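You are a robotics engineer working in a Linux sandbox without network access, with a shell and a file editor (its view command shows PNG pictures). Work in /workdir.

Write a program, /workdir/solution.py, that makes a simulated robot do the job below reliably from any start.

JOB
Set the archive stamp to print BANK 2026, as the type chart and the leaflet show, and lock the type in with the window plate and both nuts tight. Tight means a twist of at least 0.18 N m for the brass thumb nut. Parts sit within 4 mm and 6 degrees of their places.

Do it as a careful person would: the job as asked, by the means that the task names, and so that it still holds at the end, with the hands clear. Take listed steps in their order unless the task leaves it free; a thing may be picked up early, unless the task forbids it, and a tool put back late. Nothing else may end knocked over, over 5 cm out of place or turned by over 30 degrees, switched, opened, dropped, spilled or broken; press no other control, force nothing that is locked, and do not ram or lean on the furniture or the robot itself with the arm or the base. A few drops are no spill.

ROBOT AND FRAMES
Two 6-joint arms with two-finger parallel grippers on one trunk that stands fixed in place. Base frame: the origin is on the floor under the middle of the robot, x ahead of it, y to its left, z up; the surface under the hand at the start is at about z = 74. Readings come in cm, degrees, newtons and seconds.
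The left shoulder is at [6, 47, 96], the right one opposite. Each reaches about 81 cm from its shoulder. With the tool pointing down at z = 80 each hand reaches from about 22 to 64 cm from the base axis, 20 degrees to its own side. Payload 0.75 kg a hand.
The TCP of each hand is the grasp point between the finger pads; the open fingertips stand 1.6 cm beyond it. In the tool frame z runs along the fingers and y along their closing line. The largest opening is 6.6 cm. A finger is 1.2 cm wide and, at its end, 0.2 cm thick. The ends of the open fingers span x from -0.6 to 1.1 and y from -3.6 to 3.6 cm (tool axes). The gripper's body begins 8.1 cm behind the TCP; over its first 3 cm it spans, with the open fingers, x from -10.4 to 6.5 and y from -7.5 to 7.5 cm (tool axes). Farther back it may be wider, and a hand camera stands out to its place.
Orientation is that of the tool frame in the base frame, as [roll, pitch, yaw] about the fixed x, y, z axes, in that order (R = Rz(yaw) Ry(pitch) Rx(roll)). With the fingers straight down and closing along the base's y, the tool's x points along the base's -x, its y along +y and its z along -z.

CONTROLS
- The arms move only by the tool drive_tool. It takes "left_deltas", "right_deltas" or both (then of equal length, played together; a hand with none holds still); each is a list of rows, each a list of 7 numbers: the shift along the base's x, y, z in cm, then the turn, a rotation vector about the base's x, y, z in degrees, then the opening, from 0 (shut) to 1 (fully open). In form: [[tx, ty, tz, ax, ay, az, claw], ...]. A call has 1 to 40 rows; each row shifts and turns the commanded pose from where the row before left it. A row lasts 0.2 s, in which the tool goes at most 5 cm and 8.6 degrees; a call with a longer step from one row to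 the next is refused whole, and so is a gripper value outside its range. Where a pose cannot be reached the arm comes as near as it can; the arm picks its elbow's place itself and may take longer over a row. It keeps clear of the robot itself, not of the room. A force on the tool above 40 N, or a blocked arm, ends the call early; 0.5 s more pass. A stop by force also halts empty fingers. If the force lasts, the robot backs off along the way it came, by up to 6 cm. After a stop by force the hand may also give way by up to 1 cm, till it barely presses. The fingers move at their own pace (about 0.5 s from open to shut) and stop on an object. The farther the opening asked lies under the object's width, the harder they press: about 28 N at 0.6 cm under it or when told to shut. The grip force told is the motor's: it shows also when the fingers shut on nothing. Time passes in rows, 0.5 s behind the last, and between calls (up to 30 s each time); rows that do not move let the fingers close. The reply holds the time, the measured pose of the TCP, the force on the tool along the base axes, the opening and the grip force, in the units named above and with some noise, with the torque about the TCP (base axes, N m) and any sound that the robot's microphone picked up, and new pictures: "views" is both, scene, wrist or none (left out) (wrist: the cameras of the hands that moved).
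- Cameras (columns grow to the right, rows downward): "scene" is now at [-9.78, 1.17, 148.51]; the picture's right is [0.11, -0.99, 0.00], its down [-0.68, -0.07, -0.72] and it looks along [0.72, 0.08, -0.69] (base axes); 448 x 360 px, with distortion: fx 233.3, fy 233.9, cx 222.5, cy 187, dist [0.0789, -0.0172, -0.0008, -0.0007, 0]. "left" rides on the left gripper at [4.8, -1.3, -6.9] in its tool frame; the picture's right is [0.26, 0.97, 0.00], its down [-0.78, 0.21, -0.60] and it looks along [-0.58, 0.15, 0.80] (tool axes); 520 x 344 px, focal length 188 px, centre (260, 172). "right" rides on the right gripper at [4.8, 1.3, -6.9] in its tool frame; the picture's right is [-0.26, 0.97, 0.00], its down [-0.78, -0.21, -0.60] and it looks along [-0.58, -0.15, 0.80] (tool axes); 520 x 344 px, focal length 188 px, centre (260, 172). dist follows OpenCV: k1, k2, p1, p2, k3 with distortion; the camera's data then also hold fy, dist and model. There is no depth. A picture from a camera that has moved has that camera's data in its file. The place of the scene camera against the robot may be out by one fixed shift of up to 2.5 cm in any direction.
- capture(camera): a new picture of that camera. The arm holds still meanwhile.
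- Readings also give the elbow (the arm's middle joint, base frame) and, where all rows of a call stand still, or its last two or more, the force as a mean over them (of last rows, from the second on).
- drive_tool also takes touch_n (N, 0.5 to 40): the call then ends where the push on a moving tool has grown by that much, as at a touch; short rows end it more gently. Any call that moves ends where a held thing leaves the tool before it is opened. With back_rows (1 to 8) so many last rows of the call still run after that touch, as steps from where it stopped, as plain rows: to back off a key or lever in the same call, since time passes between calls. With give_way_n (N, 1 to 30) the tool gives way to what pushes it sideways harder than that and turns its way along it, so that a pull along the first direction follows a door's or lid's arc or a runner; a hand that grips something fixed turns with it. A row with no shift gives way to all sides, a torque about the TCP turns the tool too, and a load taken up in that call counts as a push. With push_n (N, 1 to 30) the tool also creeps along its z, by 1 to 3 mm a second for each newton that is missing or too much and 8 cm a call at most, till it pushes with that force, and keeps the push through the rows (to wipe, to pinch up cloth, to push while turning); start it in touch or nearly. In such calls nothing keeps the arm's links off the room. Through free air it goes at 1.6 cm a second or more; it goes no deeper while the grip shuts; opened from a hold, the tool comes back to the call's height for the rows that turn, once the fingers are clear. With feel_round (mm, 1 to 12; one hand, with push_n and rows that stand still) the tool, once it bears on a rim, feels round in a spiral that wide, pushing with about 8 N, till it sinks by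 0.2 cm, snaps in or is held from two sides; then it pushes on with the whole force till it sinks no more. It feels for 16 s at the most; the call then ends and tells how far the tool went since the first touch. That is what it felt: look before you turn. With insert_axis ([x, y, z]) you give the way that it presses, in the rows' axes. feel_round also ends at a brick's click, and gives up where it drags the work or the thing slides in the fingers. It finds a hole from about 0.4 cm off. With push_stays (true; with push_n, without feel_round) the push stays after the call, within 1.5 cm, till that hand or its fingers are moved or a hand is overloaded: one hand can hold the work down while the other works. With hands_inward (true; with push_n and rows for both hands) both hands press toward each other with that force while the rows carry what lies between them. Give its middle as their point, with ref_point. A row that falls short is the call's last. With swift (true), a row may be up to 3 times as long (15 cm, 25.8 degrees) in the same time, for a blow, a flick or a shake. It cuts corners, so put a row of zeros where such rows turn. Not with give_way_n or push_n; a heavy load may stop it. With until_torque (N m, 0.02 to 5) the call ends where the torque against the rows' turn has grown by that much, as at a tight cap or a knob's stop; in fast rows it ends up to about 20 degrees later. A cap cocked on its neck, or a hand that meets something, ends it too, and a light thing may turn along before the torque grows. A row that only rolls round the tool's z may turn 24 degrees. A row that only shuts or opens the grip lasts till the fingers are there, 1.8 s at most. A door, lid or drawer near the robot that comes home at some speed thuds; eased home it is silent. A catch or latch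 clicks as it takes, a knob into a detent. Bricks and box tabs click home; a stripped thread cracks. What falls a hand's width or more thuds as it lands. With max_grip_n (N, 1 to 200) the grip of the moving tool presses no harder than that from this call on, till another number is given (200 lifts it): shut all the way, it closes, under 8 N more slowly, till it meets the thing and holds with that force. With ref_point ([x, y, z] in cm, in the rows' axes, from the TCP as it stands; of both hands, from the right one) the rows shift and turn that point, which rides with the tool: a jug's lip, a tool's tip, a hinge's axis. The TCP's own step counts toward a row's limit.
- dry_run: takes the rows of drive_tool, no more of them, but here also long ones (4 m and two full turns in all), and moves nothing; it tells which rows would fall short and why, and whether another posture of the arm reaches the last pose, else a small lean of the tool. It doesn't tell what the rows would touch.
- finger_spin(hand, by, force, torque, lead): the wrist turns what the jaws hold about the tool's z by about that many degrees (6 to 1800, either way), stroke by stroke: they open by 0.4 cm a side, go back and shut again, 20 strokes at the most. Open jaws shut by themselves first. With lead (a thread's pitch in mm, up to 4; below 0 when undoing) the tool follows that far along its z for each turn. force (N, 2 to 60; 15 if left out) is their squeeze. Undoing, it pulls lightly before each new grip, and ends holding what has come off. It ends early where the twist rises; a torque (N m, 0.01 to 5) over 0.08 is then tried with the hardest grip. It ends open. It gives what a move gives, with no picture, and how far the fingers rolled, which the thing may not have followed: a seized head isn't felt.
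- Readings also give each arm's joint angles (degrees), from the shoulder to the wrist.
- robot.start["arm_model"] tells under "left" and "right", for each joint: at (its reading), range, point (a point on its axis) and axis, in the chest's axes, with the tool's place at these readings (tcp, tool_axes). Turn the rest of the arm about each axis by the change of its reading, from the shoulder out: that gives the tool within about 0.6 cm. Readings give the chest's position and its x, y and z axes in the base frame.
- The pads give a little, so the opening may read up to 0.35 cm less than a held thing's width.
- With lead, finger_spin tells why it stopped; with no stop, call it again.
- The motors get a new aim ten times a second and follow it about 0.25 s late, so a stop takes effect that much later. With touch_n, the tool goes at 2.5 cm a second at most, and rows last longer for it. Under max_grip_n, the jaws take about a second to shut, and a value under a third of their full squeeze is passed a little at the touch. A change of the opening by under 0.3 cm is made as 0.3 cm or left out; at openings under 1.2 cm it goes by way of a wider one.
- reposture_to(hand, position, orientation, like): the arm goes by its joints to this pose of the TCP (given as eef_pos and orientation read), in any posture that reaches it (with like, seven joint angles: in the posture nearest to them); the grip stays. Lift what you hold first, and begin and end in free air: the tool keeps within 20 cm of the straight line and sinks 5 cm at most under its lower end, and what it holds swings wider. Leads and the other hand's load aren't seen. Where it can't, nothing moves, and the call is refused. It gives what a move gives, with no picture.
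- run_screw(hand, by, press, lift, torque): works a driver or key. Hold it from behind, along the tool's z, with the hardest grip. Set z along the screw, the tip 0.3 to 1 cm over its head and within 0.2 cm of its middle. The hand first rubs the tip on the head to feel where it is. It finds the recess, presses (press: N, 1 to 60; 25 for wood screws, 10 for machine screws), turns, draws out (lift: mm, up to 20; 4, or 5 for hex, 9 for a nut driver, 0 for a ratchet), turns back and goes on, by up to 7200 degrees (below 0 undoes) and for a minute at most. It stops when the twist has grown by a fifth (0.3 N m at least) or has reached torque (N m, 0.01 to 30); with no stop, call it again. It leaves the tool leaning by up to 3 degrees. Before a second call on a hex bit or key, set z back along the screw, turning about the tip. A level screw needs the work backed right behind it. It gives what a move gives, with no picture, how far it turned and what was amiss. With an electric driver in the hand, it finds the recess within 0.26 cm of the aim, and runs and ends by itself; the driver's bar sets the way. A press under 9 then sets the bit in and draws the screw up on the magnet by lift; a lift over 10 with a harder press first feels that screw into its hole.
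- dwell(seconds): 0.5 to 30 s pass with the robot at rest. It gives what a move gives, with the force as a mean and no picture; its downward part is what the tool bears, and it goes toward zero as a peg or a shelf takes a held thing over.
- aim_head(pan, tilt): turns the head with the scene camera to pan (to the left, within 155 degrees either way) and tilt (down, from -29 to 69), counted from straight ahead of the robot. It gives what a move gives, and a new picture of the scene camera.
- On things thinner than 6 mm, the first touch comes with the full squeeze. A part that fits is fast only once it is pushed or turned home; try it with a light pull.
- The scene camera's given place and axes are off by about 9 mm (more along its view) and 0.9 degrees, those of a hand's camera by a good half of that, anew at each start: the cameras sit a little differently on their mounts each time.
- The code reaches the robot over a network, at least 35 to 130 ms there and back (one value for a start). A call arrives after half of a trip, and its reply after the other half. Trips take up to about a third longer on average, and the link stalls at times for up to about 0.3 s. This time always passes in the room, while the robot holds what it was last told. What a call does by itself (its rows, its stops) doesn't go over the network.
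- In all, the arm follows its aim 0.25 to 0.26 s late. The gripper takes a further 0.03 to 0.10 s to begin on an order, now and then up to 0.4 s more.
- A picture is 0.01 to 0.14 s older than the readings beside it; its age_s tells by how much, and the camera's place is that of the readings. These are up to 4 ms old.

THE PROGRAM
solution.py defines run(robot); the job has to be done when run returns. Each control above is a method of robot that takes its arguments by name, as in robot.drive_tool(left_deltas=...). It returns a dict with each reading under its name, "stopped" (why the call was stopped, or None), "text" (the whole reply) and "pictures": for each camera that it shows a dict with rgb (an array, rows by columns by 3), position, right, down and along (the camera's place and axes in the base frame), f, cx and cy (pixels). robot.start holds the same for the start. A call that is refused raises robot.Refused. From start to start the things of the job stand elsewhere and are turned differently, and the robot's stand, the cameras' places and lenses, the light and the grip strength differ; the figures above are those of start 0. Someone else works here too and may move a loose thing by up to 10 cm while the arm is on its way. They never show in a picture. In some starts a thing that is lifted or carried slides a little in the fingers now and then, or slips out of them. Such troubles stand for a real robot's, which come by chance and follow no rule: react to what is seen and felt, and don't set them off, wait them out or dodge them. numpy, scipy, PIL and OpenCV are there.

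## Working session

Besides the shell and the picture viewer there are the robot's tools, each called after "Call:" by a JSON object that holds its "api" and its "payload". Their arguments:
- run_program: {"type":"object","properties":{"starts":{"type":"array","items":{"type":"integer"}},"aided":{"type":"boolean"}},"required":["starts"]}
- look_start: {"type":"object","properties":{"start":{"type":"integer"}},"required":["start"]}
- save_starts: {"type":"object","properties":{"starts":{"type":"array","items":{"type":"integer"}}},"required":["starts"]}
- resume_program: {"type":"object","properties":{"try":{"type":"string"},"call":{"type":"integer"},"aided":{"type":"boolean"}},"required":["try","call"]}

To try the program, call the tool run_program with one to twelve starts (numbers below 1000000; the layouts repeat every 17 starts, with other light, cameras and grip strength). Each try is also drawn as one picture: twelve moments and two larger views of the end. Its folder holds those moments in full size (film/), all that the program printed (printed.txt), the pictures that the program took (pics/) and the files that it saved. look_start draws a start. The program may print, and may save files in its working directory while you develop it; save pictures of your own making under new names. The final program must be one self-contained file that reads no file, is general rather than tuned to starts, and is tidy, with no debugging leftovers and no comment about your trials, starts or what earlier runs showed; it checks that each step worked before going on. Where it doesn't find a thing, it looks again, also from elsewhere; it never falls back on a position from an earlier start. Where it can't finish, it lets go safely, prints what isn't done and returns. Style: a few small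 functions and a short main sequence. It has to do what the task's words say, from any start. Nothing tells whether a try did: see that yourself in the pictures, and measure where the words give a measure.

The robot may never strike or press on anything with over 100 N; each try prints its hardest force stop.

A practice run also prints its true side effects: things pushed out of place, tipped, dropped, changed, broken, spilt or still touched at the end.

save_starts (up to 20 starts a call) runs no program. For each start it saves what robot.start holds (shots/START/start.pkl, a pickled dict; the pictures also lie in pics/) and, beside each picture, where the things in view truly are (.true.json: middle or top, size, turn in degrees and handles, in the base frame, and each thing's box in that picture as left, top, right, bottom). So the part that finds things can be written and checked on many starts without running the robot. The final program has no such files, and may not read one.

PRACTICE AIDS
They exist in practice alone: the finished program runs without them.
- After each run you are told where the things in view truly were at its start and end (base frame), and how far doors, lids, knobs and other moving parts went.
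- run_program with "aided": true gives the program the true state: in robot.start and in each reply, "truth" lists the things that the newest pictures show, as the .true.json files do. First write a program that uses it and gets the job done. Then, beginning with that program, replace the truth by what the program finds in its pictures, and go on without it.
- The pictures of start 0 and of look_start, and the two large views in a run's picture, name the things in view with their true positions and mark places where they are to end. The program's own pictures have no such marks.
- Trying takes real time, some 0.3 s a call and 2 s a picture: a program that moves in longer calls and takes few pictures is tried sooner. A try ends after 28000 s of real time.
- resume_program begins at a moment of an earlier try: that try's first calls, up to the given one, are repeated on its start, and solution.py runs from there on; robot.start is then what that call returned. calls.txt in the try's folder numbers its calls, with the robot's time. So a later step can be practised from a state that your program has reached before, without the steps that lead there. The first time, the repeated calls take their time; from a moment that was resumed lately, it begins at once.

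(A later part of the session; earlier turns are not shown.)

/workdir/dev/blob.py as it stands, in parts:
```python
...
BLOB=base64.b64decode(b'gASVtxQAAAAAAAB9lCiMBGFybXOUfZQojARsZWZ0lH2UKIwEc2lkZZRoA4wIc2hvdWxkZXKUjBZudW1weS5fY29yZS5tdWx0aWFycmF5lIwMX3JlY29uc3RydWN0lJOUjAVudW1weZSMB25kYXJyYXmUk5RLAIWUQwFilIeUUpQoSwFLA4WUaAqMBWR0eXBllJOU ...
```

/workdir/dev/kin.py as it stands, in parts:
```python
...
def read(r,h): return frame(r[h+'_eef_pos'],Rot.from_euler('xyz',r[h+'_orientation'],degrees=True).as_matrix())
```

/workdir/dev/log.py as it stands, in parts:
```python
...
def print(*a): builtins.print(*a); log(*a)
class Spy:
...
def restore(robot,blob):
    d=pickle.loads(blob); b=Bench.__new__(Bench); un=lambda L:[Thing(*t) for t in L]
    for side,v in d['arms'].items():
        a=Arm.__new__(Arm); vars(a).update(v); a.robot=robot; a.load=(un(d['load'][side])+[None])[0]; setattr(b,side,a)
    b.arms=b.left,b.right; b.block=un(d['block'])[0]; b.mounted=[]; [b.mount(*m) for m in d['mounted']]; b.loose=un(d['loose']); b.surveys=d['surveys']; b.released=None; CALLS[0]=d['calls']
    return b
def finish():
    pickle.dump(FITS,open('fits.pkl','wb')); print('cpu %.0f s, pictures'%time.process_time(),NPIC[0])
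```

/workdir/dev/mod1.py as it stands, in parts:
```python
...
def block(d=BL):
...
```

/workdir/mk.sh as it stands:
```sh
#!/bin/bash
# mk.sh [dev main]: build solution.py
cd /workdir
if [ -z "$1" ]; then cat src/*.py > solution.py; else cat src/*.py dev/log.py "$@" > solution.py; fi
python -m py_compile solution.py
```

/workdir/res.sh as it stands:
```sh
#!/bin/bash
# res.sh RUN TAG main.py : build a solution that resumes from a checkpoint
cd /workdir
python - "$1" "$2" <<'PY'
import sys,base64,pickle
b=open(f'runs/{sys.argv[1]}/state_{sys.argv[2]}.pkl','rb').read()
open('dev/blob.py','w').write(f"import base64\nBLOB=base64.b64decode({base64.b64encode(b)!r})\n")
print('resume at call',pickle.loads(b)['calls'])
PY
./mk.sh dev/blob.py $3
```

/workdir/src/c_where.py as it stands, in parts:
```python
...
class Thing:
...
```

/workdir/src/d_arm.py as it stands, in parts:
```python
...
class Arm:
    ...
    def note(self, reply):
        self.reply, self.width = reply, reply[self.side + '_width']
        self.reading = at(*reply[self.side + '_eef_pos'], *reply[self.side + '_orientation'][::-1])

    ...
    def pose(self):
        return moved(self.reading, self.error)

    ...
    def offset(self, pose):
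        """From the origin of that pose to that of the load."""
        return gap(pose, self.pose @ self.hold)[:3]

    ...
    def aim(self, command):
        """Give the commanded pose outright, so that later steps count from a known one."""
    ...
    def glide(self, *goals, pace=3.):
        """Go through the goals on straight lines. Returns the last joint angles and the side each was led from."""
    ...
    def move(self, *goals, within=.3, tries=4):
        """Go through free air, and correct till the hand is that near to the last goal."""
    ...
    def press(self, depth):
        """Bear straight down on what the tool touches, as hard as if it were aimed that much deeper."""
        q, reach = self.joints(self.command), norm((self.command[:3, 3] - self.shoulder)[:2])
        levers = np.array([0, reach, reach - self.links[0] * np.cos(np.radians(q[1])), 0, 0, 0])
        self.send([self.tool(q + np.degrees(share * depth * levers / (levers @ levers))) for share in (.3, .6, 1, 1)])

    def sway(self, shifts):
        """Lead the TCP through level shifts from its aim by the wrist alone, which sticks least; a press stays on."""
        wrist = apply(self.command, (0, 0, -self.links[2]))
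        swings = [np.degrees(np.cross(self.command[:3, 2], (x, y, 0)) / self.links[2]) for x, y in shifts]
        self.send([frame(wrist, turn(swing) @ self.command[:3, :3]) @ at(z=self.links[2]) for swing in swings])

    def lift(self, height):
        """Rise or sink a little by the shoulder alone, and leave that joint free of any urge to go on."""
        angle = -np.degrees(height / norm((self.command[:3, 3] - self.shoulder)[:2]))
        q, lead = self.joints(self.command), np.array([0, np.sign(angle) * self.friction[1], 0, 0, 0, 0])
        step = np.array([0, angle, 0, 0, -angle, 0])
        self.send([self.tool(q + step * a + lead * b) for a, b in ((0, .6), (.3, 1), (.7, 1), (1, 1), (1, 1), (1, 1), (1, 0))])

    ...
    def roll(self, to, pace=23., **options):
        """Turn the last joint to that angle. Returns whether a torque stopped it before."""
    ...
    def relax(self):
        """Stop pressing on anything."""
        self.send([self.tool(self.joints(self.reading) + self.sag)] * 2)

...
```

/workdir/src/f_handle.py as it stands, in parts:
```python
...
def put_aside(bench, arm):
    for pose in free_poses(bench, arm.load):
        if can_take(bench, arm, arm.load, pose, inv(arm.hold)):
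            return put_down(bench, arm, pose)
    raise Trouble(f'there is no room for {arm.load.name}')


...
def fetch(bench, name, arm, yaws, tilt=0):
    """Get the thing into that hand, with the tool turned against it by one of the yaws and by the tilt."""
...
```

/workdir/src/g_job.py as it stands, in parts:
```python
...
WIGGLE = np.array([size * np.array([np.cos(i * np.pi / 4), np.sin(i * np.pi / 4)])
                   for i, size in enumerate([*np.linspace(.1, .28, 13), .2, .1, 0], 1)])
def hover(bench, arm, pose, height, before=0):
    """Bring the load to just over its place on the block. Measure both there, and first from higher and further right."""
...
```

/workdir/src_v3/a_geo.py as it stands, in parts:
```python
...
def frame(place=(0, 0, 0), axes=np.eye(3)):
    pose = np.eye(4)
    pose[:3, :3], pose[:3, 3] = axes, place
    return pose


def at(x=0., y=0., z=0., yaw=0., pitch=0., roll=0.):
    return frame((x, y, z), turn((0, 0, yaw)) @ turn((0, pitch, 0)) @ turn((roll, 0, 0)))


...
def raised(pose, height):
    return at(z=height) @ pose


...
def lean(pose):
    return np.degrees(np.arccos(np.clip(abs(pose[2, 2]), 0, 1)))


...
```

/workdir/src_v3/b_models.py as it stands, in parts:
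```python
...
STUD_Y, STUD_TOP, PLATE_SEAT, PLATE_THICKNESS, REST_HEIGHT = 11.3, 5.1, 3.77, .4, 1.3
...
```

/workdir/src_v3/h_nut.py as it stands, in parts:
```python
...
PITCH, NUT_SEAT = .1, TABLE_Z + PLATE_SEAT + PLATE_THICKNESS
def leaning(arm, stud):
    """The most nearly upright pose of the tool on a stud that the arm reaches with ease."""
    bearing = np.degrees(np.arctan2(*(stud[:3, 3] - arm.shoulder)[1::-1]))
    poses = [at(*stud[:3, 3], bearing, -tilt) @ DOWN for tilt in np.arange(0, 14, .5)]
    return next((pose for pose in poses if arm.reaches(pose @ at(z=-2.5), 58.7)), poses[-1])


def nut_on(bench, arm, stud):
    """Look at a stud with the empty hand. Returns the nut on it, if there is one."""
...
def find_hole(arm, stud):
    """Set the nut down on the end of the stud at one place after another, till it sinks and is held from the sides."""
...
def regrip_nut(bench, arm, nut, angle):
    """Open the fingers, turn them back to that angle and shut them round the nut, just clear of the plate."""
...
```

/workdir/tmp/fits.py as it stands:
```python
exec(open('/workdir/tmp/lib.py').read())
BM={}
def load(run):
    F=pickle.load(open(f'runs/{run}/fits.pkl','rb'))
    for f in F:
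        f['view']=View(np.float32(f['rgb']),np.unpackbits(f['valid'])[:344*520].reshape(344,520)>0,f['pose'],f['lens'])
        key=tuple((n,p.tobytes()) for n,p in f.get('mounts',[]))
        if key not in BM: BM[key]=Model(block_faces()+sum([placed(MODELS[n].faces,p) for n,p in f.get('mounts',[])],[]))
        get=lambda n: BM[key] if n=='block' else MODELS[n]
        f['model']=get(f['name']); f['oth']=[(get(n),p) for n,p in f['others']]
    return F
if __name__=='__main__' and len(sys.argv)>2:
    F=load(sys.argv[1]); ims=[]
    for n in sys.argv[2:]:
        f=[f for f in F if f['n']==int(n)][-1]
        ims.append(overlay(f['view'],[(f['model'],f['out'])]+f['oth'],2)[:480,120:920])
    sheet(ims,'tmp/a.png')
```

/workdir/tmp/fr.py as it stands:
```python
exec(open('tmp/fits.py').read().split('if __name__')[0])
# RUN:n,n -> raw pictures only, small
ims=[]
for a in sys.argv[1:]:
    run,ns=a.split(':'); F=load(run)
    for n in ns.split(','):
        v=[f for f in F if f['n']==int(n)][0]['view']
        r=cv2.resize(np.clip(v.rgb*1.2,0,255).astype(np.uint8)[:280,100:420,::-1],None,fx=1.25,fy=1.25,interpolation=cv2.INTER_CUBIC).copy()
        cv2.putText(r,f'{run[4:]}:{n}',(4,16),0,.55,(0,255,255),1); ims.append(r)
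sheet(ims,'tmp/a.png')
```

View /workdir/tmp/a.png

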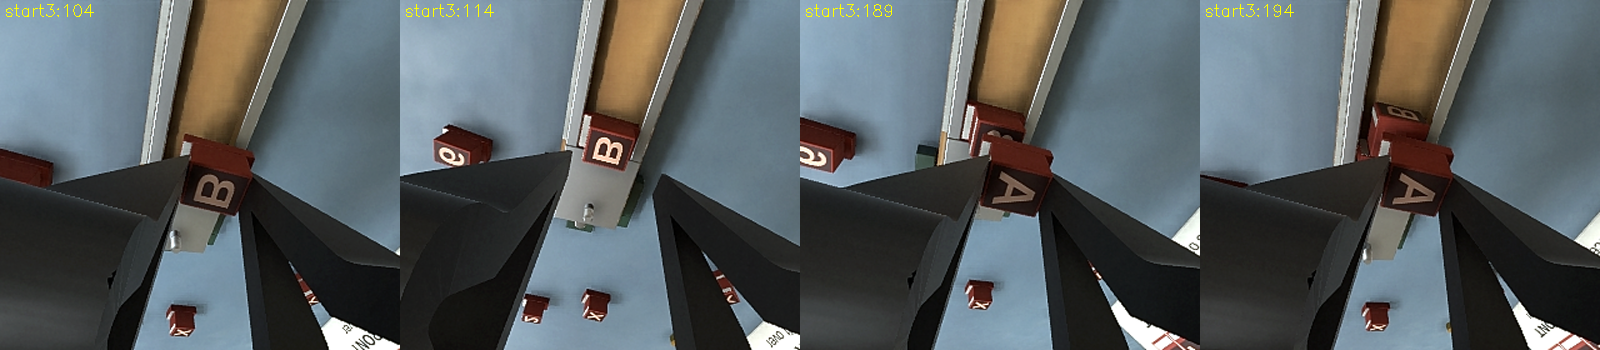

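```bash
cd /workdir && awk '/CHECKPOINT p/{f=1} f' runs/043_start4/dev.txt | grep -E "land|play|turned|stroke|Trouble|roll|brass|->" | sed 's/ sag.*//' | cut -c1-150 | head -50; for r in runs/04[13]_*; do echo $r $(grep -m1 -o "stroke.*" $r/printed.txt | awk '{print $NF}'); done; grep -h "grasp_force" runs/043_start4/calls.txt | head -2; head -c 600 runs/043_start4/calls.txt
```

```text
[338]   brass 1.1617472
[354]   land [0.00 0.00] [-0.01 -0.02 -0.25]
[355]    -> [-0.23 -0.23 -0.42]
[359]   play 0.0707106781186578
[360]    roll 160 {'until_torque': 0.15} -> False 159.3 Tz 0.09 w 2.46 [43.79 -1.16 80.77]
[360]   turned 159.2712271308299 [-0.06 -0.27 -0.51] [-0.24 0.14 -0.48]
[363]    roll -160 {} -> False -159.3 Tz -0.01 w 3.75 [43.86 -1.15 80.82]
[364] Trouble: the nut is not on its stud.
[413]   brass 1.5922219
[441]   land [0.00 0.00] [0.17 0.37 0.53]
[445]   land [0.00 0.00] [-0.26 -0.34 -0.13]
[448]   land [0.00 0.00] [-0.05 -0.11 -0.17]
[449]    -> [-0.15 -0.13 -0.15]
[452]   land [0.00 0.00] [-0.10 -0.03 -0.19]
[453]    -> [-0.06 0.01 -0.20]
[457]   play 0.05099019513593203
[458]    roll 160 {'until_torque': 0.15} -> False 159.4 Tz 0.02 w 2.49 [44.69 -1.55 80.58]
[458]   turned 159.43607719491794 [-0.01 0.09 -0.21] [0.72 -0.20 -0.45]
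[461]    roll -160 {} -> False -159.5 Tz -0.04 w 3.84 [44.67 -1.57 80.51]
[462] Trouble: the nut is not on its stud.
[510]   brass 2.0605783
[513]    roll -160 {} -> False -159.3 Tz 0.01 w 3.87 [44.16 -1.39 80.18]
[514] Trouble: the nut is not on its stud.
[562]   brass 1.3419465
[576]   land [0.00 0.00] [-0.00 0.03 -0.15]
[577]    -> [0.07 0.02 -0.23]
[581]   play 0.010000000000005116
[582]    roll 160 {'until_torque': 0.15} -> False 159.6 Tz 0.05 w 2.46 [44.17 -1.65 79.89]
[582]   turned 159.63684573401437 [0.15 -0.04 -0.34] [0.29 0.00 -1.00]
[585]    roll -160 {} -> False -159.3 Tz 0.01 w 3.84 [44.21 -1.58 80.15]
[586] Trouble: the nut is not on its stud.
[634]   brass 3.8663776
[637]    roll -160 {} -> False -159.6 Tz -0.05 w 3.84 [44.09 -1.23 80.11]
[640]    roll 160 {'until_torque': 0.15} -> False 159.8 Tz -0.02 w 2.49 [44.08 -1.22 79.91]
[640]   stroke False 159.83819691796683 0 -0.02 20.1
[642]    roll -160 {} -> False -159.7 Tz -0.01 w 3.81 [43.94 -1.13 79.82]
[649]    roll 160 {'until_torque': 0.15} -> False 159.7 Tz 0.03 w 2.46 [44.09 -1.28 80.05]
[649]   stroke False 159.70788993707606 0 0.03 20.6
[651]    roll -160 {} -> False -159.5 Tz 0.03 w 3.84 [44.10 -1.33 79.99]
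[655]    roll 160 {'until_torque': 0.15} -> False 159.4 Tz 0.03 w 2.46 [44.09 -1.18 80.04]
[655]   stroke False 159.4113781850123 0 0.03 20.0
[657]    roll -160 {} -> False -159.7 Tz -0.02 w 3.84 [44.14 -1.18 79.93]
[660]    roll 160 {'until_torque': 0.15} -> False 159.4 Tz 0.05 w 2.49 [44.04 -1.06 80.34]
[660]   stroke False 159.4480541887395 0 0.05 20.5
[662]    roll -160 {} -> False -159.2 Tz -0.01 w 3.81 [44.12 -1.19 80.11]
[665]    roll 160 {'until_torque': 0.15} -> False 159.5 Tz 0.05 w 2.43 [44.03 -1.22 80.42]
[665]   stroke False 159.46024012678686 0 0.05 20.0
[667]    roll -160 {} -> False -159.7 Tz 0.04 w 3.84 [44.10 -1.17 80.31]
[674]    roll 160 {'until_torque': 0.15} -> False 159.7 Tz 0.05 w 2.46 [44.04 -1.17 80.50]
[674]   stroke False 159.7471522440097 0 0.05 19.7
runs/041_start11
runs/041_start3
runs/041_start4
runs/041_start5 28.6
runs/041_start7
runs/041_start8
runs/043_start11 33.2
runs/043_start3
runs/043_start4 20.1
runs/043_start7
runs/043_start8 32.9
1 0.9 s reposture_to
2 1.8 s reposture_to
3 4.5 s drive_tool
4 6.9 s drive_tool
5 7.0 s capture
6 8.7 s drive_tool
7 8.8 s capture
8 10.6 s drive_tool
9 10.6 s capture
10 12.6 s drive_tool
11 12.7 s capture
12 14.2 s drive_tool
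13 14.3 s capture
14 16.7 s drive_tool
15 16.7 s capture
16 18.5 s drive_tool
17 18.6 s capture
18 20.5 s drive_tool
19 20.5 s capture
20 22.3 s drive_tool
21 22.4 s capture
22 24.1 s drive_tool
23 24.2 s capture
24 27.6 s drive_tool
25 29.3 s drive_tool
26 29.4 s capture
27 31.2 s drive_tool
28 31.2 s capture
29 33.0 s drive_tool
30 33.1 s capture
31 34.8 s drive_tool
```

```bash
cd /workdir && awk -F'[][]' '$2>=345 && $2<=365' runs/043_start4/dev.txt | grep -v "recognise" | sed 's/ sag.*//' | cut -c1-150; python tmp/fr.py 043_start4:351,353,364,413,462,510,586,634
```

```text
[345]   r to [57.34 -17.69 75.95] off [-0.01 0.03 0.06 0.16 0.07 0.13] w 4.2
[346]    grip 0 2.49
[347]   r to [57.43 -17.76 79.49] off [-0.08 -0.04 -0.35 -0.31 0.21 -0.21] w 2.49
[349]   r to [44.18 -1.03 84.19] off [-0.06 -0.19 -0.15 -0.35 0.20 0.22] w 2.49
[350]    fit block 0.83 [-0.03 -0.00 -0.09 -0.23 -0.50 0.15]
[350]    fit block 0.83 [-0.03 -0.00 -0.09 -0.23 -0.50 0.15]
[350]    error r [-0.85 0.29 0.21 3.24 2.47 -1.30]
[350]    fit nut 0.79 [0.17 -0.02 -0.10 0.02 0.13 -0.01]
[351]   r to [44.05 -1.15 81.99] off [0.06 -0.06 0.17 0.16 0.12 0.10] w 2.49
[352]    fit block 0.80 [0.04 -0.05 -0.06 -0.15 -0.31 0.07]
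[352]    fit block 0.80 [0.04 -0.05 -0.06 -0.15 -0.31 0.07]
[352]    fit block 0.47 [-0.45 -0.09 0.33 0.22 -0.23 1.31]
[352]    fit block 0.81 [0.04 -0.05 -0.04 -0.11 -0.33 0.07]
[352]    fit block 0.80 [0.04 -0.05 -0.06 -0.15 -0.31 0.07]
[352]    fit block 0.80 [0.04 -0.05 -0.05 -0.15 -0.28 0.08]
[352]    fit block 0.80 [0.04 -0.04 -0.05 -0.16 -0.20 0.09]
[352]    error r [-0.85 0.32 0.23 3.35 2.80 -1.38]
[352]    fit nut 0.76 [0.07 -0.01 -0.06 -0.00 -0.71 -0.02]
[353]   r to [44.02 -1.21 81.26] off [0.00 0.03 0.07 0.06 -0.03 0.03] w 2.49
[354]   land [0.00 0.00] [-0.01 -0.02 -0.25]
[355]    -> [-0.23 -0.23 -0.42]
[359]   play 0.0707106781186578
[360]    roll 160 {'until_torque': 0.15} -> False 159.3 Tz 0.09 w 2.46 [43.79 -1.16 80.77]
[360]   turned 159.2712271308299 [-0.06 -0.27 -0.51] [-0.24 0.14 -0.48]
[362]    grip 3.8 3.75
[363]    roll -160 {} -> False -159.3 Tz -0.01 w 3.75 [43.86 -1.15 80.82]
[364]    fit nut 0.04 [-0.14 0.21 0.00 -0.02 -0.00 0.00]
[364] Trouble: the nut is not on its stud.
[365]    grip 6.6 6.6Traceback (most recent call last):
  File "/workdir/tmp/fr.py", line 7, in <module>
    v=[f for f in F if f['n']==int(n)][0]['view']
      ~~~~~~~~~~~~~~~~~~~~~~~~~~~~~~~~^^^
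IndexError: list index out of range
```

```bash
cd /workdir && python tmp/fr.py 043_start4:350,352,364,413,462,510,586,634
```

```text
(no output)
```

View /workdir/tmp/a.png

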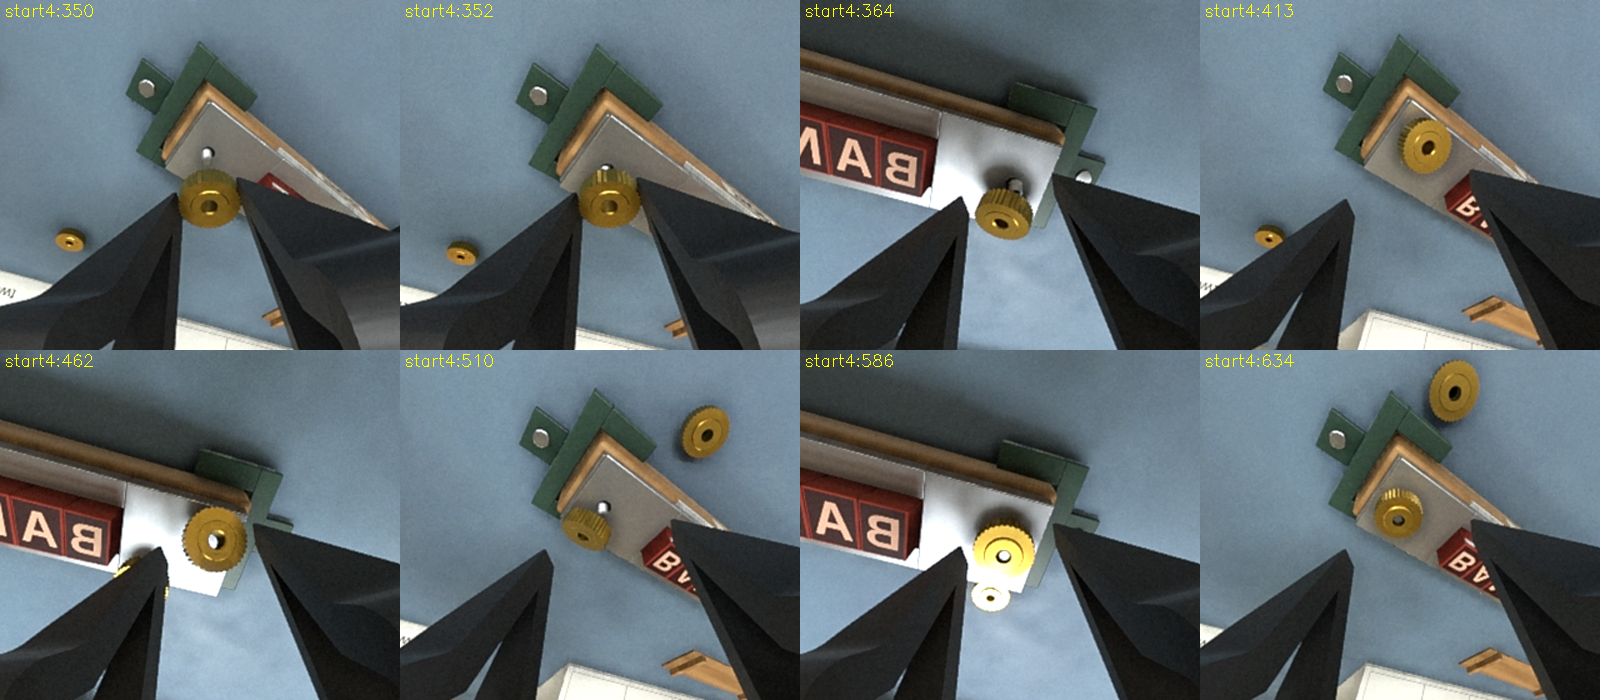

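```bash
cd /workdir && grep -h "STOPPED" runs/043_start4/dev.txt runs/043_start8/dev.txt | cut -c1-260 | head; awk -F'[][]' '$2>=563 && $2<=586' runs/043_start4/dev.txt | grep -v "recognise\|fit block" | sed 's/ sag.*//' | cut -c1-150; ls dev; ls runs/043_start4
```

```text
[63] drive_tool STOPPED stopped in row 4 (left hand): the force on the tool passed its limit at 40 N (the readings are from after the stop); the commanded pose is now the measured one 3] | stops so far: 1, the hardest at 40 N | stopped in row 4 (left hand): th
[429] drive_tool STOPPED stopped in row 9 (right hand): the torque grew by the amount asked; the commanded pose is now the measured one 3] | stops so far: 1, the hardest at 40 N | stopped in row 9 (right hand): the torque grew by the amount asked; the commande
[444] drive_tool STOPPED stopped in row 3 (right hand): the torque grew by the amount asked; the commanded pose is now the measured one 3] | stops so far: 1, the hardest at 40 N | stopped in row 3 (right hand): the torque grew by the amount asked; the commande
[532] drive_tool STOPPED stopped in row 12 (left hand): the torque grew by the amount asked; the commanded pose is now the measured one 3] | stops so far: 1, the hardest at 40 N | stopped in row 12 (left hand): the torque grew by the amount asked; the commande
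[544] drive_tool STOPPED stopped in row 4 (left hand): the torque grew by the amount asked; the commanded pose is now the measured one 3] | stops so far: 1, the hardest at 40 N | stopped in row 4 (left hand): the torque grew by the amount asked; the commanded 
[563]   r to [37.96 2.13 83.42] off [-0.11 -0.04 -0.04 0.01 -0.04 0.39] w 4.17
[564]    fit nut 0.90 [0.04 -0.01 -0.34 0.33 0.72 -0.44]
[564]    error r [-1.09 0.41 0.42 2.64 0.97 -1.28]
[565]   r to [38.30 2.02 79.44] off [-0.08 -0.04 -0.08 -0.10 0.09 -0.24] w 4.17
[566]    fit nut 0.86 [-0.09 -0.05 0.06 0.21 0.53 -0.85]
[566]    error r [-1.14 0.43 0.36 2.42 0.44 -1.27]
[567]   r to [38.54 1.99 75.95] off [0.08 -0.02 0.00 -0.05 0.08 -0.29] w 4.17
[568]    grip 0 2.46
[569]   r to [38.71 2.09 79.41] off [-0.12 -0.13 -0.57 -0.41 0.18 -0.13] w 2.46
[571]   r to [44.23 -0.96 84.11] off [0.14 0.05 0.28 0.26 -0.23 0.02] w 2.46
[572]    error r [-0.99 0.25 0.22 3.36 1.70 -1.32]
[572]    fit nut 0.77 [-0.02 -0.02 -0.03 0.01 1.40 -0.01]
[573]   r to [44.20 -0.97 81.84] off [0.00 0.01 0.06 0.14 -0.04 -0.30] w 2.46
[574]    error r [-0.99 0.29 0.22 3.50 1.74 -1.47]
[574]    fit nut 0.63 [-0.06 -0.01 0.07 0.00 -0.04 0.17]
[575]   r to [44.23 -0.92 80.97] off [0.11 0.19 0.73 0.47 -0.39 0.05] w 2.46
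[576]   land [0.00 0.00] [-0.00 0.03 -0.15]
[577]    -> [0.07 0.02 -0.23]
[581]   play 0.010000000000005116
[582]    roll 160 {'until_torque': 0.15} -> False 159.6 Tz 0.05 w 2.46 [44.17 -1.65 79.89]
[582]   turned 159.63684573401437 [0.15 -0.04 -0.34] [0.29 0.00 -1.00]
[584]    grip 3.8 3.84
[585]    roll -160 {} -> False -159.3 Tz 0.01 w 3.84 [44.21 -1.58 80.15]
[586]    fit nut 0.24 [0.06 -0.11 -0.01 0.01 -0.02 -0.01]
[586] Trouble: the nut is not on its stud.
arm0.py
blob.py
e1.py
e2.py
e3.py
kin.py
log.py
mod0.py
mod1.py
nutlib.py
r1.py
r10.py
r11.py
r12.py
r13.py
r14.py
r2.py
r3.py
r4.py
r5.py
r6.py
r7.py
r8.py
r9.py
shape.py
show.py
vis0.py
calls.txt
dev.txt
film
film.png
fits.pkl
pics
printed.txt
solution.py
state_0.pkl
state_1.pkl
state_2.pkl
state_3.pkl
state_4.pkl
state_5.pkl
state_6.pkl
state_7.pkl
state_8.pkl
state_9.pkl
state_p.pkl
survey409.pkl
survey44.pkl
survey507.pkl
survey559.pkl
survey631.pkl
survey755.pkl
survey877.pkl
survey993.pkl
```

```bash
cd /workdir && cat > dev/r15.py <<'EOF'
def nt(arm,stud,tag):
    r=arm.robot.capture(camera=arm.side)
    n=[t for t in r['truth'] if t['name'].startswith('brass')]
    n=min(n,key=lambda t:norm(np.array(t['centre'][:2])-(45,-1.3))) if n else None
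    print(tag,'off',arm.offset(stud) if arm.load else '', 'tw %.0f'%arm.twist,'w',arm.width,n and (n['centre'],n['tilt'],n['yaw']))
def run(robot):
    robot=Spy(robot)
    try:
        bench=restore(robot,BLOB)
        for a in bench.arms: a.note(robot.start)
        arm=bench.right; stud=bench.block.pose@at(0,-STUD_Y,STUD_TOP)
        nut_on(bench,arm,stud)
        error, tool = arm.error, leaning(arm, stud)
        fetch(bench, 'nut', arm, sorted(range(-180, 180, 15), key=abs), -lean(tool))
        arm.error = error
        arm.aim(arm.command)
        hover(bench, arm, frame(stud[:3, 3], (tool @ arm.hold)[:3, :3]), .8)
        print('lean',lean(tool),'hold lean',lean(arm.hold),[ (t['name'],t['centre']) for t in TRUTH['now'] if t['name'].startswith(('stamp','window'))])
        find_hole(arm, stud)
        nt(arm,stud,'found')
        t0=arm.twist
        for k in range(1,6):
            arm.roll(min(t0+30*k,160),12,until_torque=.15); nt(arm,stud,'rolled')
        arm.relax(); nt(arm,stud,'relaxed')
        arm.lift(.9); nt(arm,stud,'pulled')
        arm.lift(-.9); arm.press(.8); nt(arm,stud,'pressed')
        arm.press(1.5); nt(arm,stud,'pressed more')
        arm.sway(WIGGLE); nt(arm,stud,'wiggled')
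        arm.relax(); arm.lift(.9); nt(arm,stud,'pulled')
    except Exception: print(traceback.format_exc())
    finish()
EOF
./res.sh 043_start4 p dev/r15.py
```

```text
resume at call 335
```

Call:
{"api": "resume_program", "payload": {"try": "043_start4", "call": 335, "aided": true}}

```text
start 4: the program ran to its end; ended at 659 s after 47 calls; force stops 0; side effects: stamp nut is still touched; picture: runs/044_start4/film.png
truly, at the start (base frame, cm): letter b type middle [37.3, 27.4, 75.3], turned -61.0 degrees; letter a type middle [35.0, -12.7, 75.3], turned -122.0 degrees; letter n type middle [30.8, 43.5, 75.3], turned -87.0 degrees; letter k type middle [40.1, -12.1, 75.3], turned -94.0 degrees; type spacer middle [30.4, 20.6, 75.0], turned -122.0 degrees; figure two type middle [56.4, -4.0, 75.3], turned -111.0 degrees; figure nought type middle [53.3, 21.3, 75.3], turned -91.0 degrees; figure two type middle [51.6, 36.3, 75.3], turned -60.0 degrees; figure six type middle [54.1, -10.1, 75.3], turned -101.0 degrees; window plate middle [60.1, 33.8, 75.5], turned -91.0 degrees; brass thumb nut middle [61.6, -5.4, 74.5], turned 65.0 degrees; brass thumb nut middle [58.3, -17.9, 74.5], turned 117.0 degrees; figure five type middle [43.0, 36.5, 75.3], turned -86.0 degrees; letter x type middle [49.0, -16.5, 75.3], turned -97.0 degrees; stamp block middle [45.0, 10.0, 76.6], turned -90.0 degrees; plate rest middle [60.1, 33.8, 74.6], turned -91.0 degrees
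truly, at the end (base frame, cm): letter b type middle [44.9, 3.5, 78.3], turned -90.0 degrees; letter a type middle [44.9, 5.3, 78.3], turned -90.0 degrees; letter n type middle [44.9, 7.2, 78.3], turned -90.0 degrees; letter k type middle [44.9, 9.0, 78.3], turned -90.0 degrees; type spacer middle [44.9, 10.4, 78.0], turned -90.0 degrees; figure two type middle [44.9, 14.9, 78.3], turned -90.0 degrees; figure nought type middle [44.9, 13.3, 78.3], turned -90.0 degrees; figure two type middle [44.9, 11.7, 78.3], turned -90.0 degrees; figure six type middle [44.9, 16.5, 78.3], turned -90.0 degrees; window plate middle [44.9, 10.1, 78.0], turned -90.0 degrees; brass thumb nut middle [61.6, -5.4, 74.5], turned 65.0 degrees; brass thumb nut middle [44.9, -1.3, 80.0], turned 7.0 degrees; stamp block middle [44.9, 10.0, 76.6], turned -90.0 degrees; letter x type middle [49.0, -16.5, 75.3], turned -97.0 degrees; figure five type middle [43.0, 36.5, 75.3], turned -86.0 degrees; plate rest middle [60.1, 33.8, 74.6], turned -91.0 degrees
  brass 1.1742142
lean 4.999999999999919 hold lean 4.743436380861206 [('window plate', [44.9, 10.2, 78.0]), ('stamp block', [44.9, 10.1, 76.6])]
  land [0.00 0.00] [-0.07 0.03 -0.27]
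   -> [-0.25 -0.25 -0.53]
  play 0.06403124237433183
found off [-0.05 -0.30 -0.61] tw -0 w 2.46 ([44.6, -1.6, 79.6], 7, 157.0)
rolled off [-0.10 -0.19 -0.59] tw 29 w 2.46 ([44.5, -1.4, 79.6], 7, 127.0)
rolled off [-0.08 -0.08 -0.57] tw 59 w 2.46 ([44.5, -1.2, 79.6], 7, 97.0)
rolled off [-0.04 -0.08 -0.59] tw 89 w 2.46 ([44.6, -1.1, 79.7], 6, 67.0)
rolled off [0.07 0.05 -0.67] tw 119 w 2.46 ([44.8, -1.0, 79.6], 8, 37.0)
rolled off [0.10 0.05 -0.69] tw 149 w 2.46 ([44.8, -1.0, 79.6], 5, 7.0)
relaxed off [0.03 0.06 -0.66] tw 149 w 2.46 ([44.8, -1.0, 79.7], 5, 7.0)
pulled off [-0.04 0.02 -0.16] tw 149 w 2.46 ([44.7, -1.1, 80.2], 5, 7.0)
pressed off [0.12 -0.05 -0.73] tw 149 w 2.46 ([44.9, -1.1, 79.6], 5, 7.0)
pressed more off [0.11 -0.13 -0.95] tw 149 w 2.46 ([44.9, -1.3, 79.4], 1, 7.0)
wiggled off [0.13 -0.15 -0.98] tw 149 w 2.46 ([44.9, -1.3, 79.3], 1, 7.0)
pulled off [0.14 -0.23 -0.28] tw 149 w 2.46 ([44.9, -1.4, 80.0], 0, 7.0)
cpu 5 s, pictures 5
```

```bash
cd /workdir && python - <<'EOF'
s=open('dev/r15.py').read()
i=s.index("        find_hole(arm, stud)"); j=s.index("    except Exception")
s=s[:i]+'''        nt(arm,stud,'hover')
        arm.glide(at(*-arm.offset(stud)) @ arm.pose, pace=.3); nt(arm,stud,'down')
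        arm.press(.8); nt(arm,stud,'pressed')
        arm.sway(WIGGLE); nt(arm,stud,'wiggled')
        arm.press(1.5); nt(arm,stud,'pressed more')
        arm.sway(WIGGLE); nt(arm,stud,'wiggled')
        for k in range(4):
            arm.roll(arm.twist+35,12,until_torque=.15); nt(arm,stud,'rolled')
            arm.relax(); z=arm.pose[2,3]; arm.lift(.9); nt(arm,stud,'pulled %.2f'%(arm.pose[2,3]-z))
            arm.lift(-.9); arm.press(2); nt(arm,stud,'pressed')
        arm.relax(); arm.load=None
        nut=Thing('nut', at(*stud[:2, 3], stud[2, 3] - .35))
        for k in range(8):
            regrip_nut(bench, arm, nut, -160)
            T=[]
            for to in ((160,) if k<5 else range(-120,161,40)):
                arm.roll(to,10); T.append(arm.reply['right_torque'][2])
            nut.pose=raised(nut.pose,-min(.089,max(nut.pose[2,3]-NUT_SEAT,0)))
            nt(arm,stud,'stroke %s'%np.array(T))
'''+s[j:]
open('dev/r15.py','w').write(s)
EOF
./res.sh 043_start4 p dev/r15.py
```

```text
resume at call 335
```

Call:
{"api": "resume_program", "payload": {"try": "043_start4", "call": 335, "aided": true}}

```text
start 4: the program ran to its end; ended at 681 s after 68 calls; force stops 0; side effects: stamp frame is still touched; picture: runs/045_start4/film.png
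truly, at the start (base frame, cm): letter b type middle [37.3, 27.4, 75.3], turned -61.0 degrees; letter a type middle [35.0, -12.7, 75.3], turned -122.0 degrees; letter n type middle [30.8, 43.5, 75.3], turned -87.0 degrees; letter k type middle [40.1, -12.1, 75.3], turned -94.0 degrees; type spacer middle [30.4, 20.6, 75.0], turned -122.0 degrees; figure two type middle [56.4, -4.0, 75.3], turned -111.0 degrees; figure nought type middle [53.3, 21.3, 75.3], turned -91.0 degrees; figure two type middle [51.6, 36.3, 75.3], turned -60.0 degrees; figure six type middle [54.1, -10.1, 75.3], turned -101.0 degrees; window plate middle [60.1, 33.8, 75.5], turned -91.0 degrees; brass thumb nut middle [61.6, -5.4, 74.5], turned 65.0 degrees; brass thumb nut middle [58.3, -17.9, 74.5], turned 117.0 degrees; figure five type middle [43.0, 36.5, 75.3], turned -86.0 degrees; letter x type middle [49.0, -16.5, 75.3], turned -97.0 degrees; stamp block middle [45.0, 10.0, 76.6], turned -90.0 degrees; plate rest middle [60.1, 33.8, 74.6], turned -91.0 degrees
truly, at the end (base frame, cm): letter b type middle [45.0, 3.5, 78.3], turned -90.0 degrees; letter a type middle [45.0, 5.3, 78.3], turned -90.0 degrees; letter n type middle [45.0, 7.2, 78.3], turned -90.0 degrees; letter k type middle [45.0, 9.0, 78.3], turned -90.0 degrees; type spacer middle [45.0, 10.4, 78.0], turned -90.0 degrees; figure two type middle [45.0, 14.9, 78.3], turned -90.0 degrees; figure nought type middle [45.0, 13.3, 78.3], turned -90.0 degrees; figure two type middle [45.0, 11.7, 78.3], turned -90.0 degrees; figure six type middle [45.0, 16.5, 78.3], turned -90.0 degrees; window plate middle [45.0, 10.1, 78.0], turned -91.0 degrees; brass thumb nut middle [61.6, -5.4, 74.5], turned 65.0 degrees; brass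 thumb nut middle [43.5, -1.8, 79.0], turned 76.0 degrees; stamp block middle [45.0, 10.1, 76.6], turned -90.0 degrees; letter x type middle [49.0, -16.5, 75.3], turned -97.0 degrees; figure five type middle [43.0, 36.5, 75.3], turned -86.0 degrees; plate rest middle [60.1, 33.8, 74.6], turned -91.0 degrees
  brass 1.1619117
lean 4.999999999999919 hold lean 5.257429885304087 [('window plate', [44.9, 10.2, 78.0]), ('stamp block', [44.9, 10.1, 76.6])]
hover off [0.04 -0.01 0.72] tw 0 w 2.49 ([44.7, -1.2, 80.5], 3, 167.0)
down off [-0.07 -0.18 -0.03] tw -0 w 2.49 ([44.6, -1.3, 79.7], 3, 168.0)
pressed off [-0.02 -0.13 -0.17] tw -0 w 2.49 ([44.6, -1.3, 79.7], 6, 166.0)
wiggled off [-0.10 -0.18 -0.32] tw 0 w 2.49 ([44.5, -1.3, 79.6], 12, 160.0)
pressed more off [-0.14 -0.30 -0.74] tw 0 w 2.46 ([44.5, -1.4, 79.6], 24, 154.0)
wiggled off [-0.41 -0.68 -1.23] tw 0 w 2.43 ([44.2, -1.9, 79.2], 38, 152.0)
rolled off [-0.59 -0.35 -1.32] tw 35 w 2.46 ([44.0, -1.5, 79.2], 38, 118.0)
pulled 0.76 off [-0.70 -0.35 -0.57] tw 34 w 2.43 ([43.9, -1.5, 80.0], 38, 119.0)
pressed off [-0.64 -0.38 -1.35] tw 34 w 2.43 ([44.0, -1.5, 79.2], 37, 119.0)
rolled off [-0.72 -0.55 -1.43] tw 65 w 2.46 ([43.8, -1.6, 79.2], 36, 90.0)
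pulled 0.97 off [-0.70 -0.57 -0.47] tw 65 w 2.46 ([43.9, -1.7, 80.2], 36, 90.0)
pressed off [-0.72 -0.61 -1.42] tw 65 w 2.46 ([43.8, -1.7, 79.2], 36, 90.0)
rolled off [-0.73 -0.79 -1.45] tw 74 w 2.46 ([43.9, -1.9, 79.1], 26, 83.0)
pulled 0.62 off [-0.82 -0.86 -0.82] tw 74 w 2.46 ([43.8, -2.0, 79.7], 26, 83.0)
pressed off [-0.77 -0.84 -1.46] tw 74 w 2.49 ([43.9, -1.9, 79.1], 26, 83.0)
rolled off [-1.09 -0.69 -1.43] tw 81 w 2.49 ([43.6, -1.8, 79.0], 25, 75.0)
pulled 0.60 off [-1.24 -0.79 -0.84] tw 81 w 2.49 ([43.4, -1.9, 79.6], 25, 75.0)
pressed off [-1.13 -0.70 -1.47] tw 81 w 2.49 ([43.5, -1.8, 79.0], 25, 75.0)
Traceback (most recent call last):
  File "solution.py", line 1344, in run
    regrip_nut(bench, arm, nut, -160)
    ~~~~~~~~~~^^^^^^^^^^^^^^^^^^^^^^^
  File "solution.py", line 1155, in regrip_nut
    raise Trouble('the nut is not on its stud')
<run_path>.Trouble: the nut is not on its stud

cpu 5 s, pictures 6
```

```bash
cd /workdir && cat > dev/r16.py <<'EOF'
def nt(arm,stud):
    r=arm.robot.capture(camera=arm.side)
    n=[t for t in r['truth'] if t['name'].startswith('brass')]
    b=[t for t in r['truth'] if t['name'].startswith('stamp')]
    if b: TRUTH['b']=np.array(b[0]['centre'])+(0,np.sign(stud[1,3]-10)*11.3,3.03)
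    n=min(n,key=lambda t:norm(np.array(t['centre'])-TRUTH['b'])) if n else None
    return '%s~%s/%s'%(arm.offset(stud),n and np.array(n['centre'])-TRUTH['b'],n and n['tilt'])
def run(robot):
    robot=Spy(robot)
    np.set_printoptions(formatter={'float':lambda v:('%.2f'%v).replace('0.','.')})
    try:
        bench=restore(robot,BLOB)
        for a in bench.arms: a.note(robot.start)
        arm=bench.right; stud=bench.block.pose@at(0,-STUD_Y,STUD_TOP)
        nut_on(bench,arm,stud)
        for trial in range(4):
            error, tool = arm.error, leaning(arm, stud)
            fetch(bench, 'nut', arm, sorted(range(-180, 180, 15), key=abs), -lean(tool))
            arm.error = error
            arm.aim(arm.command)
            hover(bench, arm, frame(stud[:3, 3], (tool @ arm.hold)[:3, :3]), .6)
            print('hover',nt(arm,stud))
            arm.glide(at(*-arm.offset(stud)) @ arm.pose, pace=.3); arm.press(.4); print(' down',nt(arm,stud))
            ax,ay=arm.pose[:2,0],arm.pose[:2,1]
            for dy in (0,.12,-.12):
                arm.sway([ax*x+ay*dy for x in (.15,.3,.45,.2,0,-.2,-.45,-.2,0)]); print(' swept',nt(arm,stud))
            arm.press(.4); print(' pressed',nt(arm,stud))
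            for k in range(3):
                arm.roll(arm.twist+50,12,until_torque=.15); s=nt(arm,stud)
                arm.relax(); z=arm.pose[2,3]; arm.lift(.9); print(' rolled',s,'pulled %.2f'%(arm.pose[2,3]-z),nt(arm,stud))
                arm.lift(-.9); arm.press(.6)
            arm.relax(); arm.lift(.6); arm.roll(-100,12); arm.lift(1); print(' off',nt(arm,stud))
            arm.move(raised(arm.pose,4),within=1); e=arm.error
            put_aside(bench,arm); arm.error=e
    except Exception: print(traceback.format_exc())
    finish()
EOF
./res.sh 043_start4 p dev/r16.py
```

```text
resume at call 335
```

Call:
{"api": "resume_program", "payload": {"try": "043_start4", "call": 335, "aided": true}}

```text
start 4: the program ran to its end; ended at 931 s after 234 calls; force stops 0; side effects: none; picture: runs/046_start4/film.png
truly, at the start (base frame, cm): letter b type middle [37.3, 27.4, 75.3], turned -61.0 degrees; letter a type middle [35.0, -12.7, 75.3], turned -122.0 degrees; letter n type middle [30.8, 43.5, 75.3], turned -87.0 degrees; letter k type middle [40.1, -12.1, 75.3], turned -94.0 degrees; type spacer middle [30.4, 20.6, 75.0], turned -122.0 degrees; figure two type middle [56.4, -4.0, 75.3], turned -111.0 degrees; figure nought type middle [53.3, 21.3, 75.3], turned -91.0 degrees; figure two type middle [51.6, 36.3, 75.3], turned -60.0 degrees; figure six type middle [54.1, -10.1, 75.3], turned -101.0 degrees; window plate middle [60.1, 33.8, 75.5], turned -91.0 degrees; brass thumb nut middle [61.6, -5.4, 74.5], turned 65.0 degrees; brass thumb nut middle [58.3, -17.9, 74.5], turned 117.0 degrees; figure five type middle [43.0, 36.5, 75.3], turned -86.0 degrees; letter x type middle [49.0, -16.5, 75.3], turned -97.0 degrees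; stamp block middle [45.0, 10.0, 76.6], turned -90.0 degrees; plate rest middle [60.1, 33.8, 74.6], turned -91.0 degrees
truly, at the end (base frame, cm): letter b type middle [44.9, 3.3, 78.3], turned -90.0 degrees; letter a type middle [44.9, 5.2, 78.3], turned -90.0 degrees; letter n type middle [44.9, 7.1, 78.3], turned -90.0 degrees; letter k type middle [44.9, 8.9, 78.3], turned -90.0 degrees; type spacer middle [44.9, 10.3, 78.0], turned -90.0 degrees; figure two type middle [44.9, 14.8, 78.3], turned -90.0 degrees; figure nought type middle [44.9, 13.2, 78.3], turned -90.0 degrees; figure two type middle [44.9, 11.6, 78.3], turned -90.0 degrees; figure six type middle [44.9, 16.4, 78.3], turned -90.0 degrees; window plate middle [44.9, 10.0, 78.0], turned -90.0 degrees; brass thumb nut middle [61.6, -5.4, 74.5], turned 65.0 degrees; brass thumb nut middle [33.5, 1.0, 74.5], turned 105.0 degrees; stamp block middle [45.0, 9.9, 76.6], turned -90.0 degrees; figure five type middle [43.0, 36.5, 75.3], turned -86.0 degrees; letter x type middle [49.0, -16.5, 75.3], turned -97.0 degrees; plate rest middle [60.1, 33.8, 74.6], turned -91.0 degrees
  brass 1.1619117
hover [-.01 .04 .56]~[-.20 .10 .67]/2
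 down [-.02 .04 -.35]~[-.20 .00 .07]/3
 swept [.03 .06 -.39]~[-.20 .00 .07]/2
 swept [.00 .13 -.40]~[-.20 .10 .07]/2
 swept [-.01 .08 -.40]~[-.20 .10 .07]/3
 pressed [-.08 -.03 -.37]~[-.30 .00 .07]/2
 rolled [-.05 .03 -.37]~[-.30 .10 .07]/3 pulled 0.39 [-.18 -.05 .02]~[-.40 .00 .47]/3
 rolled [-.01 .24 -.27]~[-.20 .30 .17]/7 pulled 0.78 [-.02 .32 .54]~[-.20 .40 .97]/7
 rolled [.11 .27 -.29]~[.00 .30 .17]/9 pulled 0.67 [.08 .24 .42]~[-.10 .30 .87]/9
 off [.27 -.12 1.07]~[.20 -.20 1.57]/9
hover [-.02 .13 .73]~[-.20 .10 .67]/1
 down [.00 -.05 -.07]~[-.20 .00 .07]/1
 swept [.22 -.05 -.53]~[-.10 .00 -.23]/5
 swept [.22 -.24 -.56]~[.00 .00 -.33]/0
 swept [.18 -.28 -.57]~[.00 .00 -.33]/0
 pressed [.17 -.29 -.56]~[.00 .00 -.33]/0
 rolled [.10 -.28 -.67]~[.00 .00 -.33]/0 pulled -0.11 [-.00 -.22 -.50]~[.00 .00 -.33]/1
 rolled [.05 -.15 -.59]~[.00 .00 -.33]/1 pulled 0.15 [-.17 -.16 -.44]~[-.10 .00 -.33]/3
 rolled [.09 -.11 -.54]~[-.10 .00 -.33]/2 pulled 0.15 [-.10 -.12 -.37]~[-.10 .00 -.23]/3
 off [.12 -.25 .76]~[-.10 .00 .97]/6
hover [.00 .04 .55]~[-.20 .00 .47]/1
 down [.02 .01 -.04]~[-.10 .10 .07]/2
 swept [.20 -.01 -.51]~[.00 .00 -.33]/0
 swept [.20 -.04 -.55]~[.00 .00 -.33]/0
 swept [.18 -.04 -.55]~[.00 .00 -.33]/0
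 pressed [.18 -.05 -.55]~[.00 .00 -.33]/0
 rolled [.15 -.10 -.65]~[.00 .00 -.33]/0 pulled 0.06 [.06 -.06 -.60]~[-.10 .00 -.23]/1
 rolled [.18 -.04 -.63]~[.00 .00 -.33]/0 pulled 0.12 [-.00 -.07 -.51]~[-.10 .00 -.23]/2
 rolled [.20 -.06 -.67]~[.00 .00 -.33]/0 pulled 0.07 [.03 -.06 -.60]~[-.10 .00 -.33]/1
 off [.02 -.34 .47]~[-.20 -.30 .67]/8
hover [-.17 -.06 .44]~[-.40 -.10 .37]/2
 down [.14 -.01 -.26]~[.00 .00 -.33]/0
 swept [.21 .04 -.29]~[.00 .00 -.33]/0
 swept [.25 .13 -.35]~[.00 .00 -.33]/0
 swept [.16 .04 -.38]~[-.10 .00 -.33]/0
 pressed [.16 .03 -.39]~[-.10 .00 -.33]/0
 rolled [.18 -.01 -.46]~[-.10 .00 -.33]/0 pulled 0.10 [.09 -.02 -.35]~[-.10 .00 -.23]/1
 rolled [.17 -.07 -.44]~[.00 .00 -.33]/0 pulled 0.20 [-.07 -.07 -.24]~[-.10 .00 -.23]/2
 rolled [.16 -.07 -.44]~[.00 .00 -.33]/0 pulled 0.17 [.03 -.06 -.28]~[.00 .00 -.23]/1
 off [.03 -.27 1.03]~[-.10 -.20 1.07]/7
cpu 15 s, pictures 21
```

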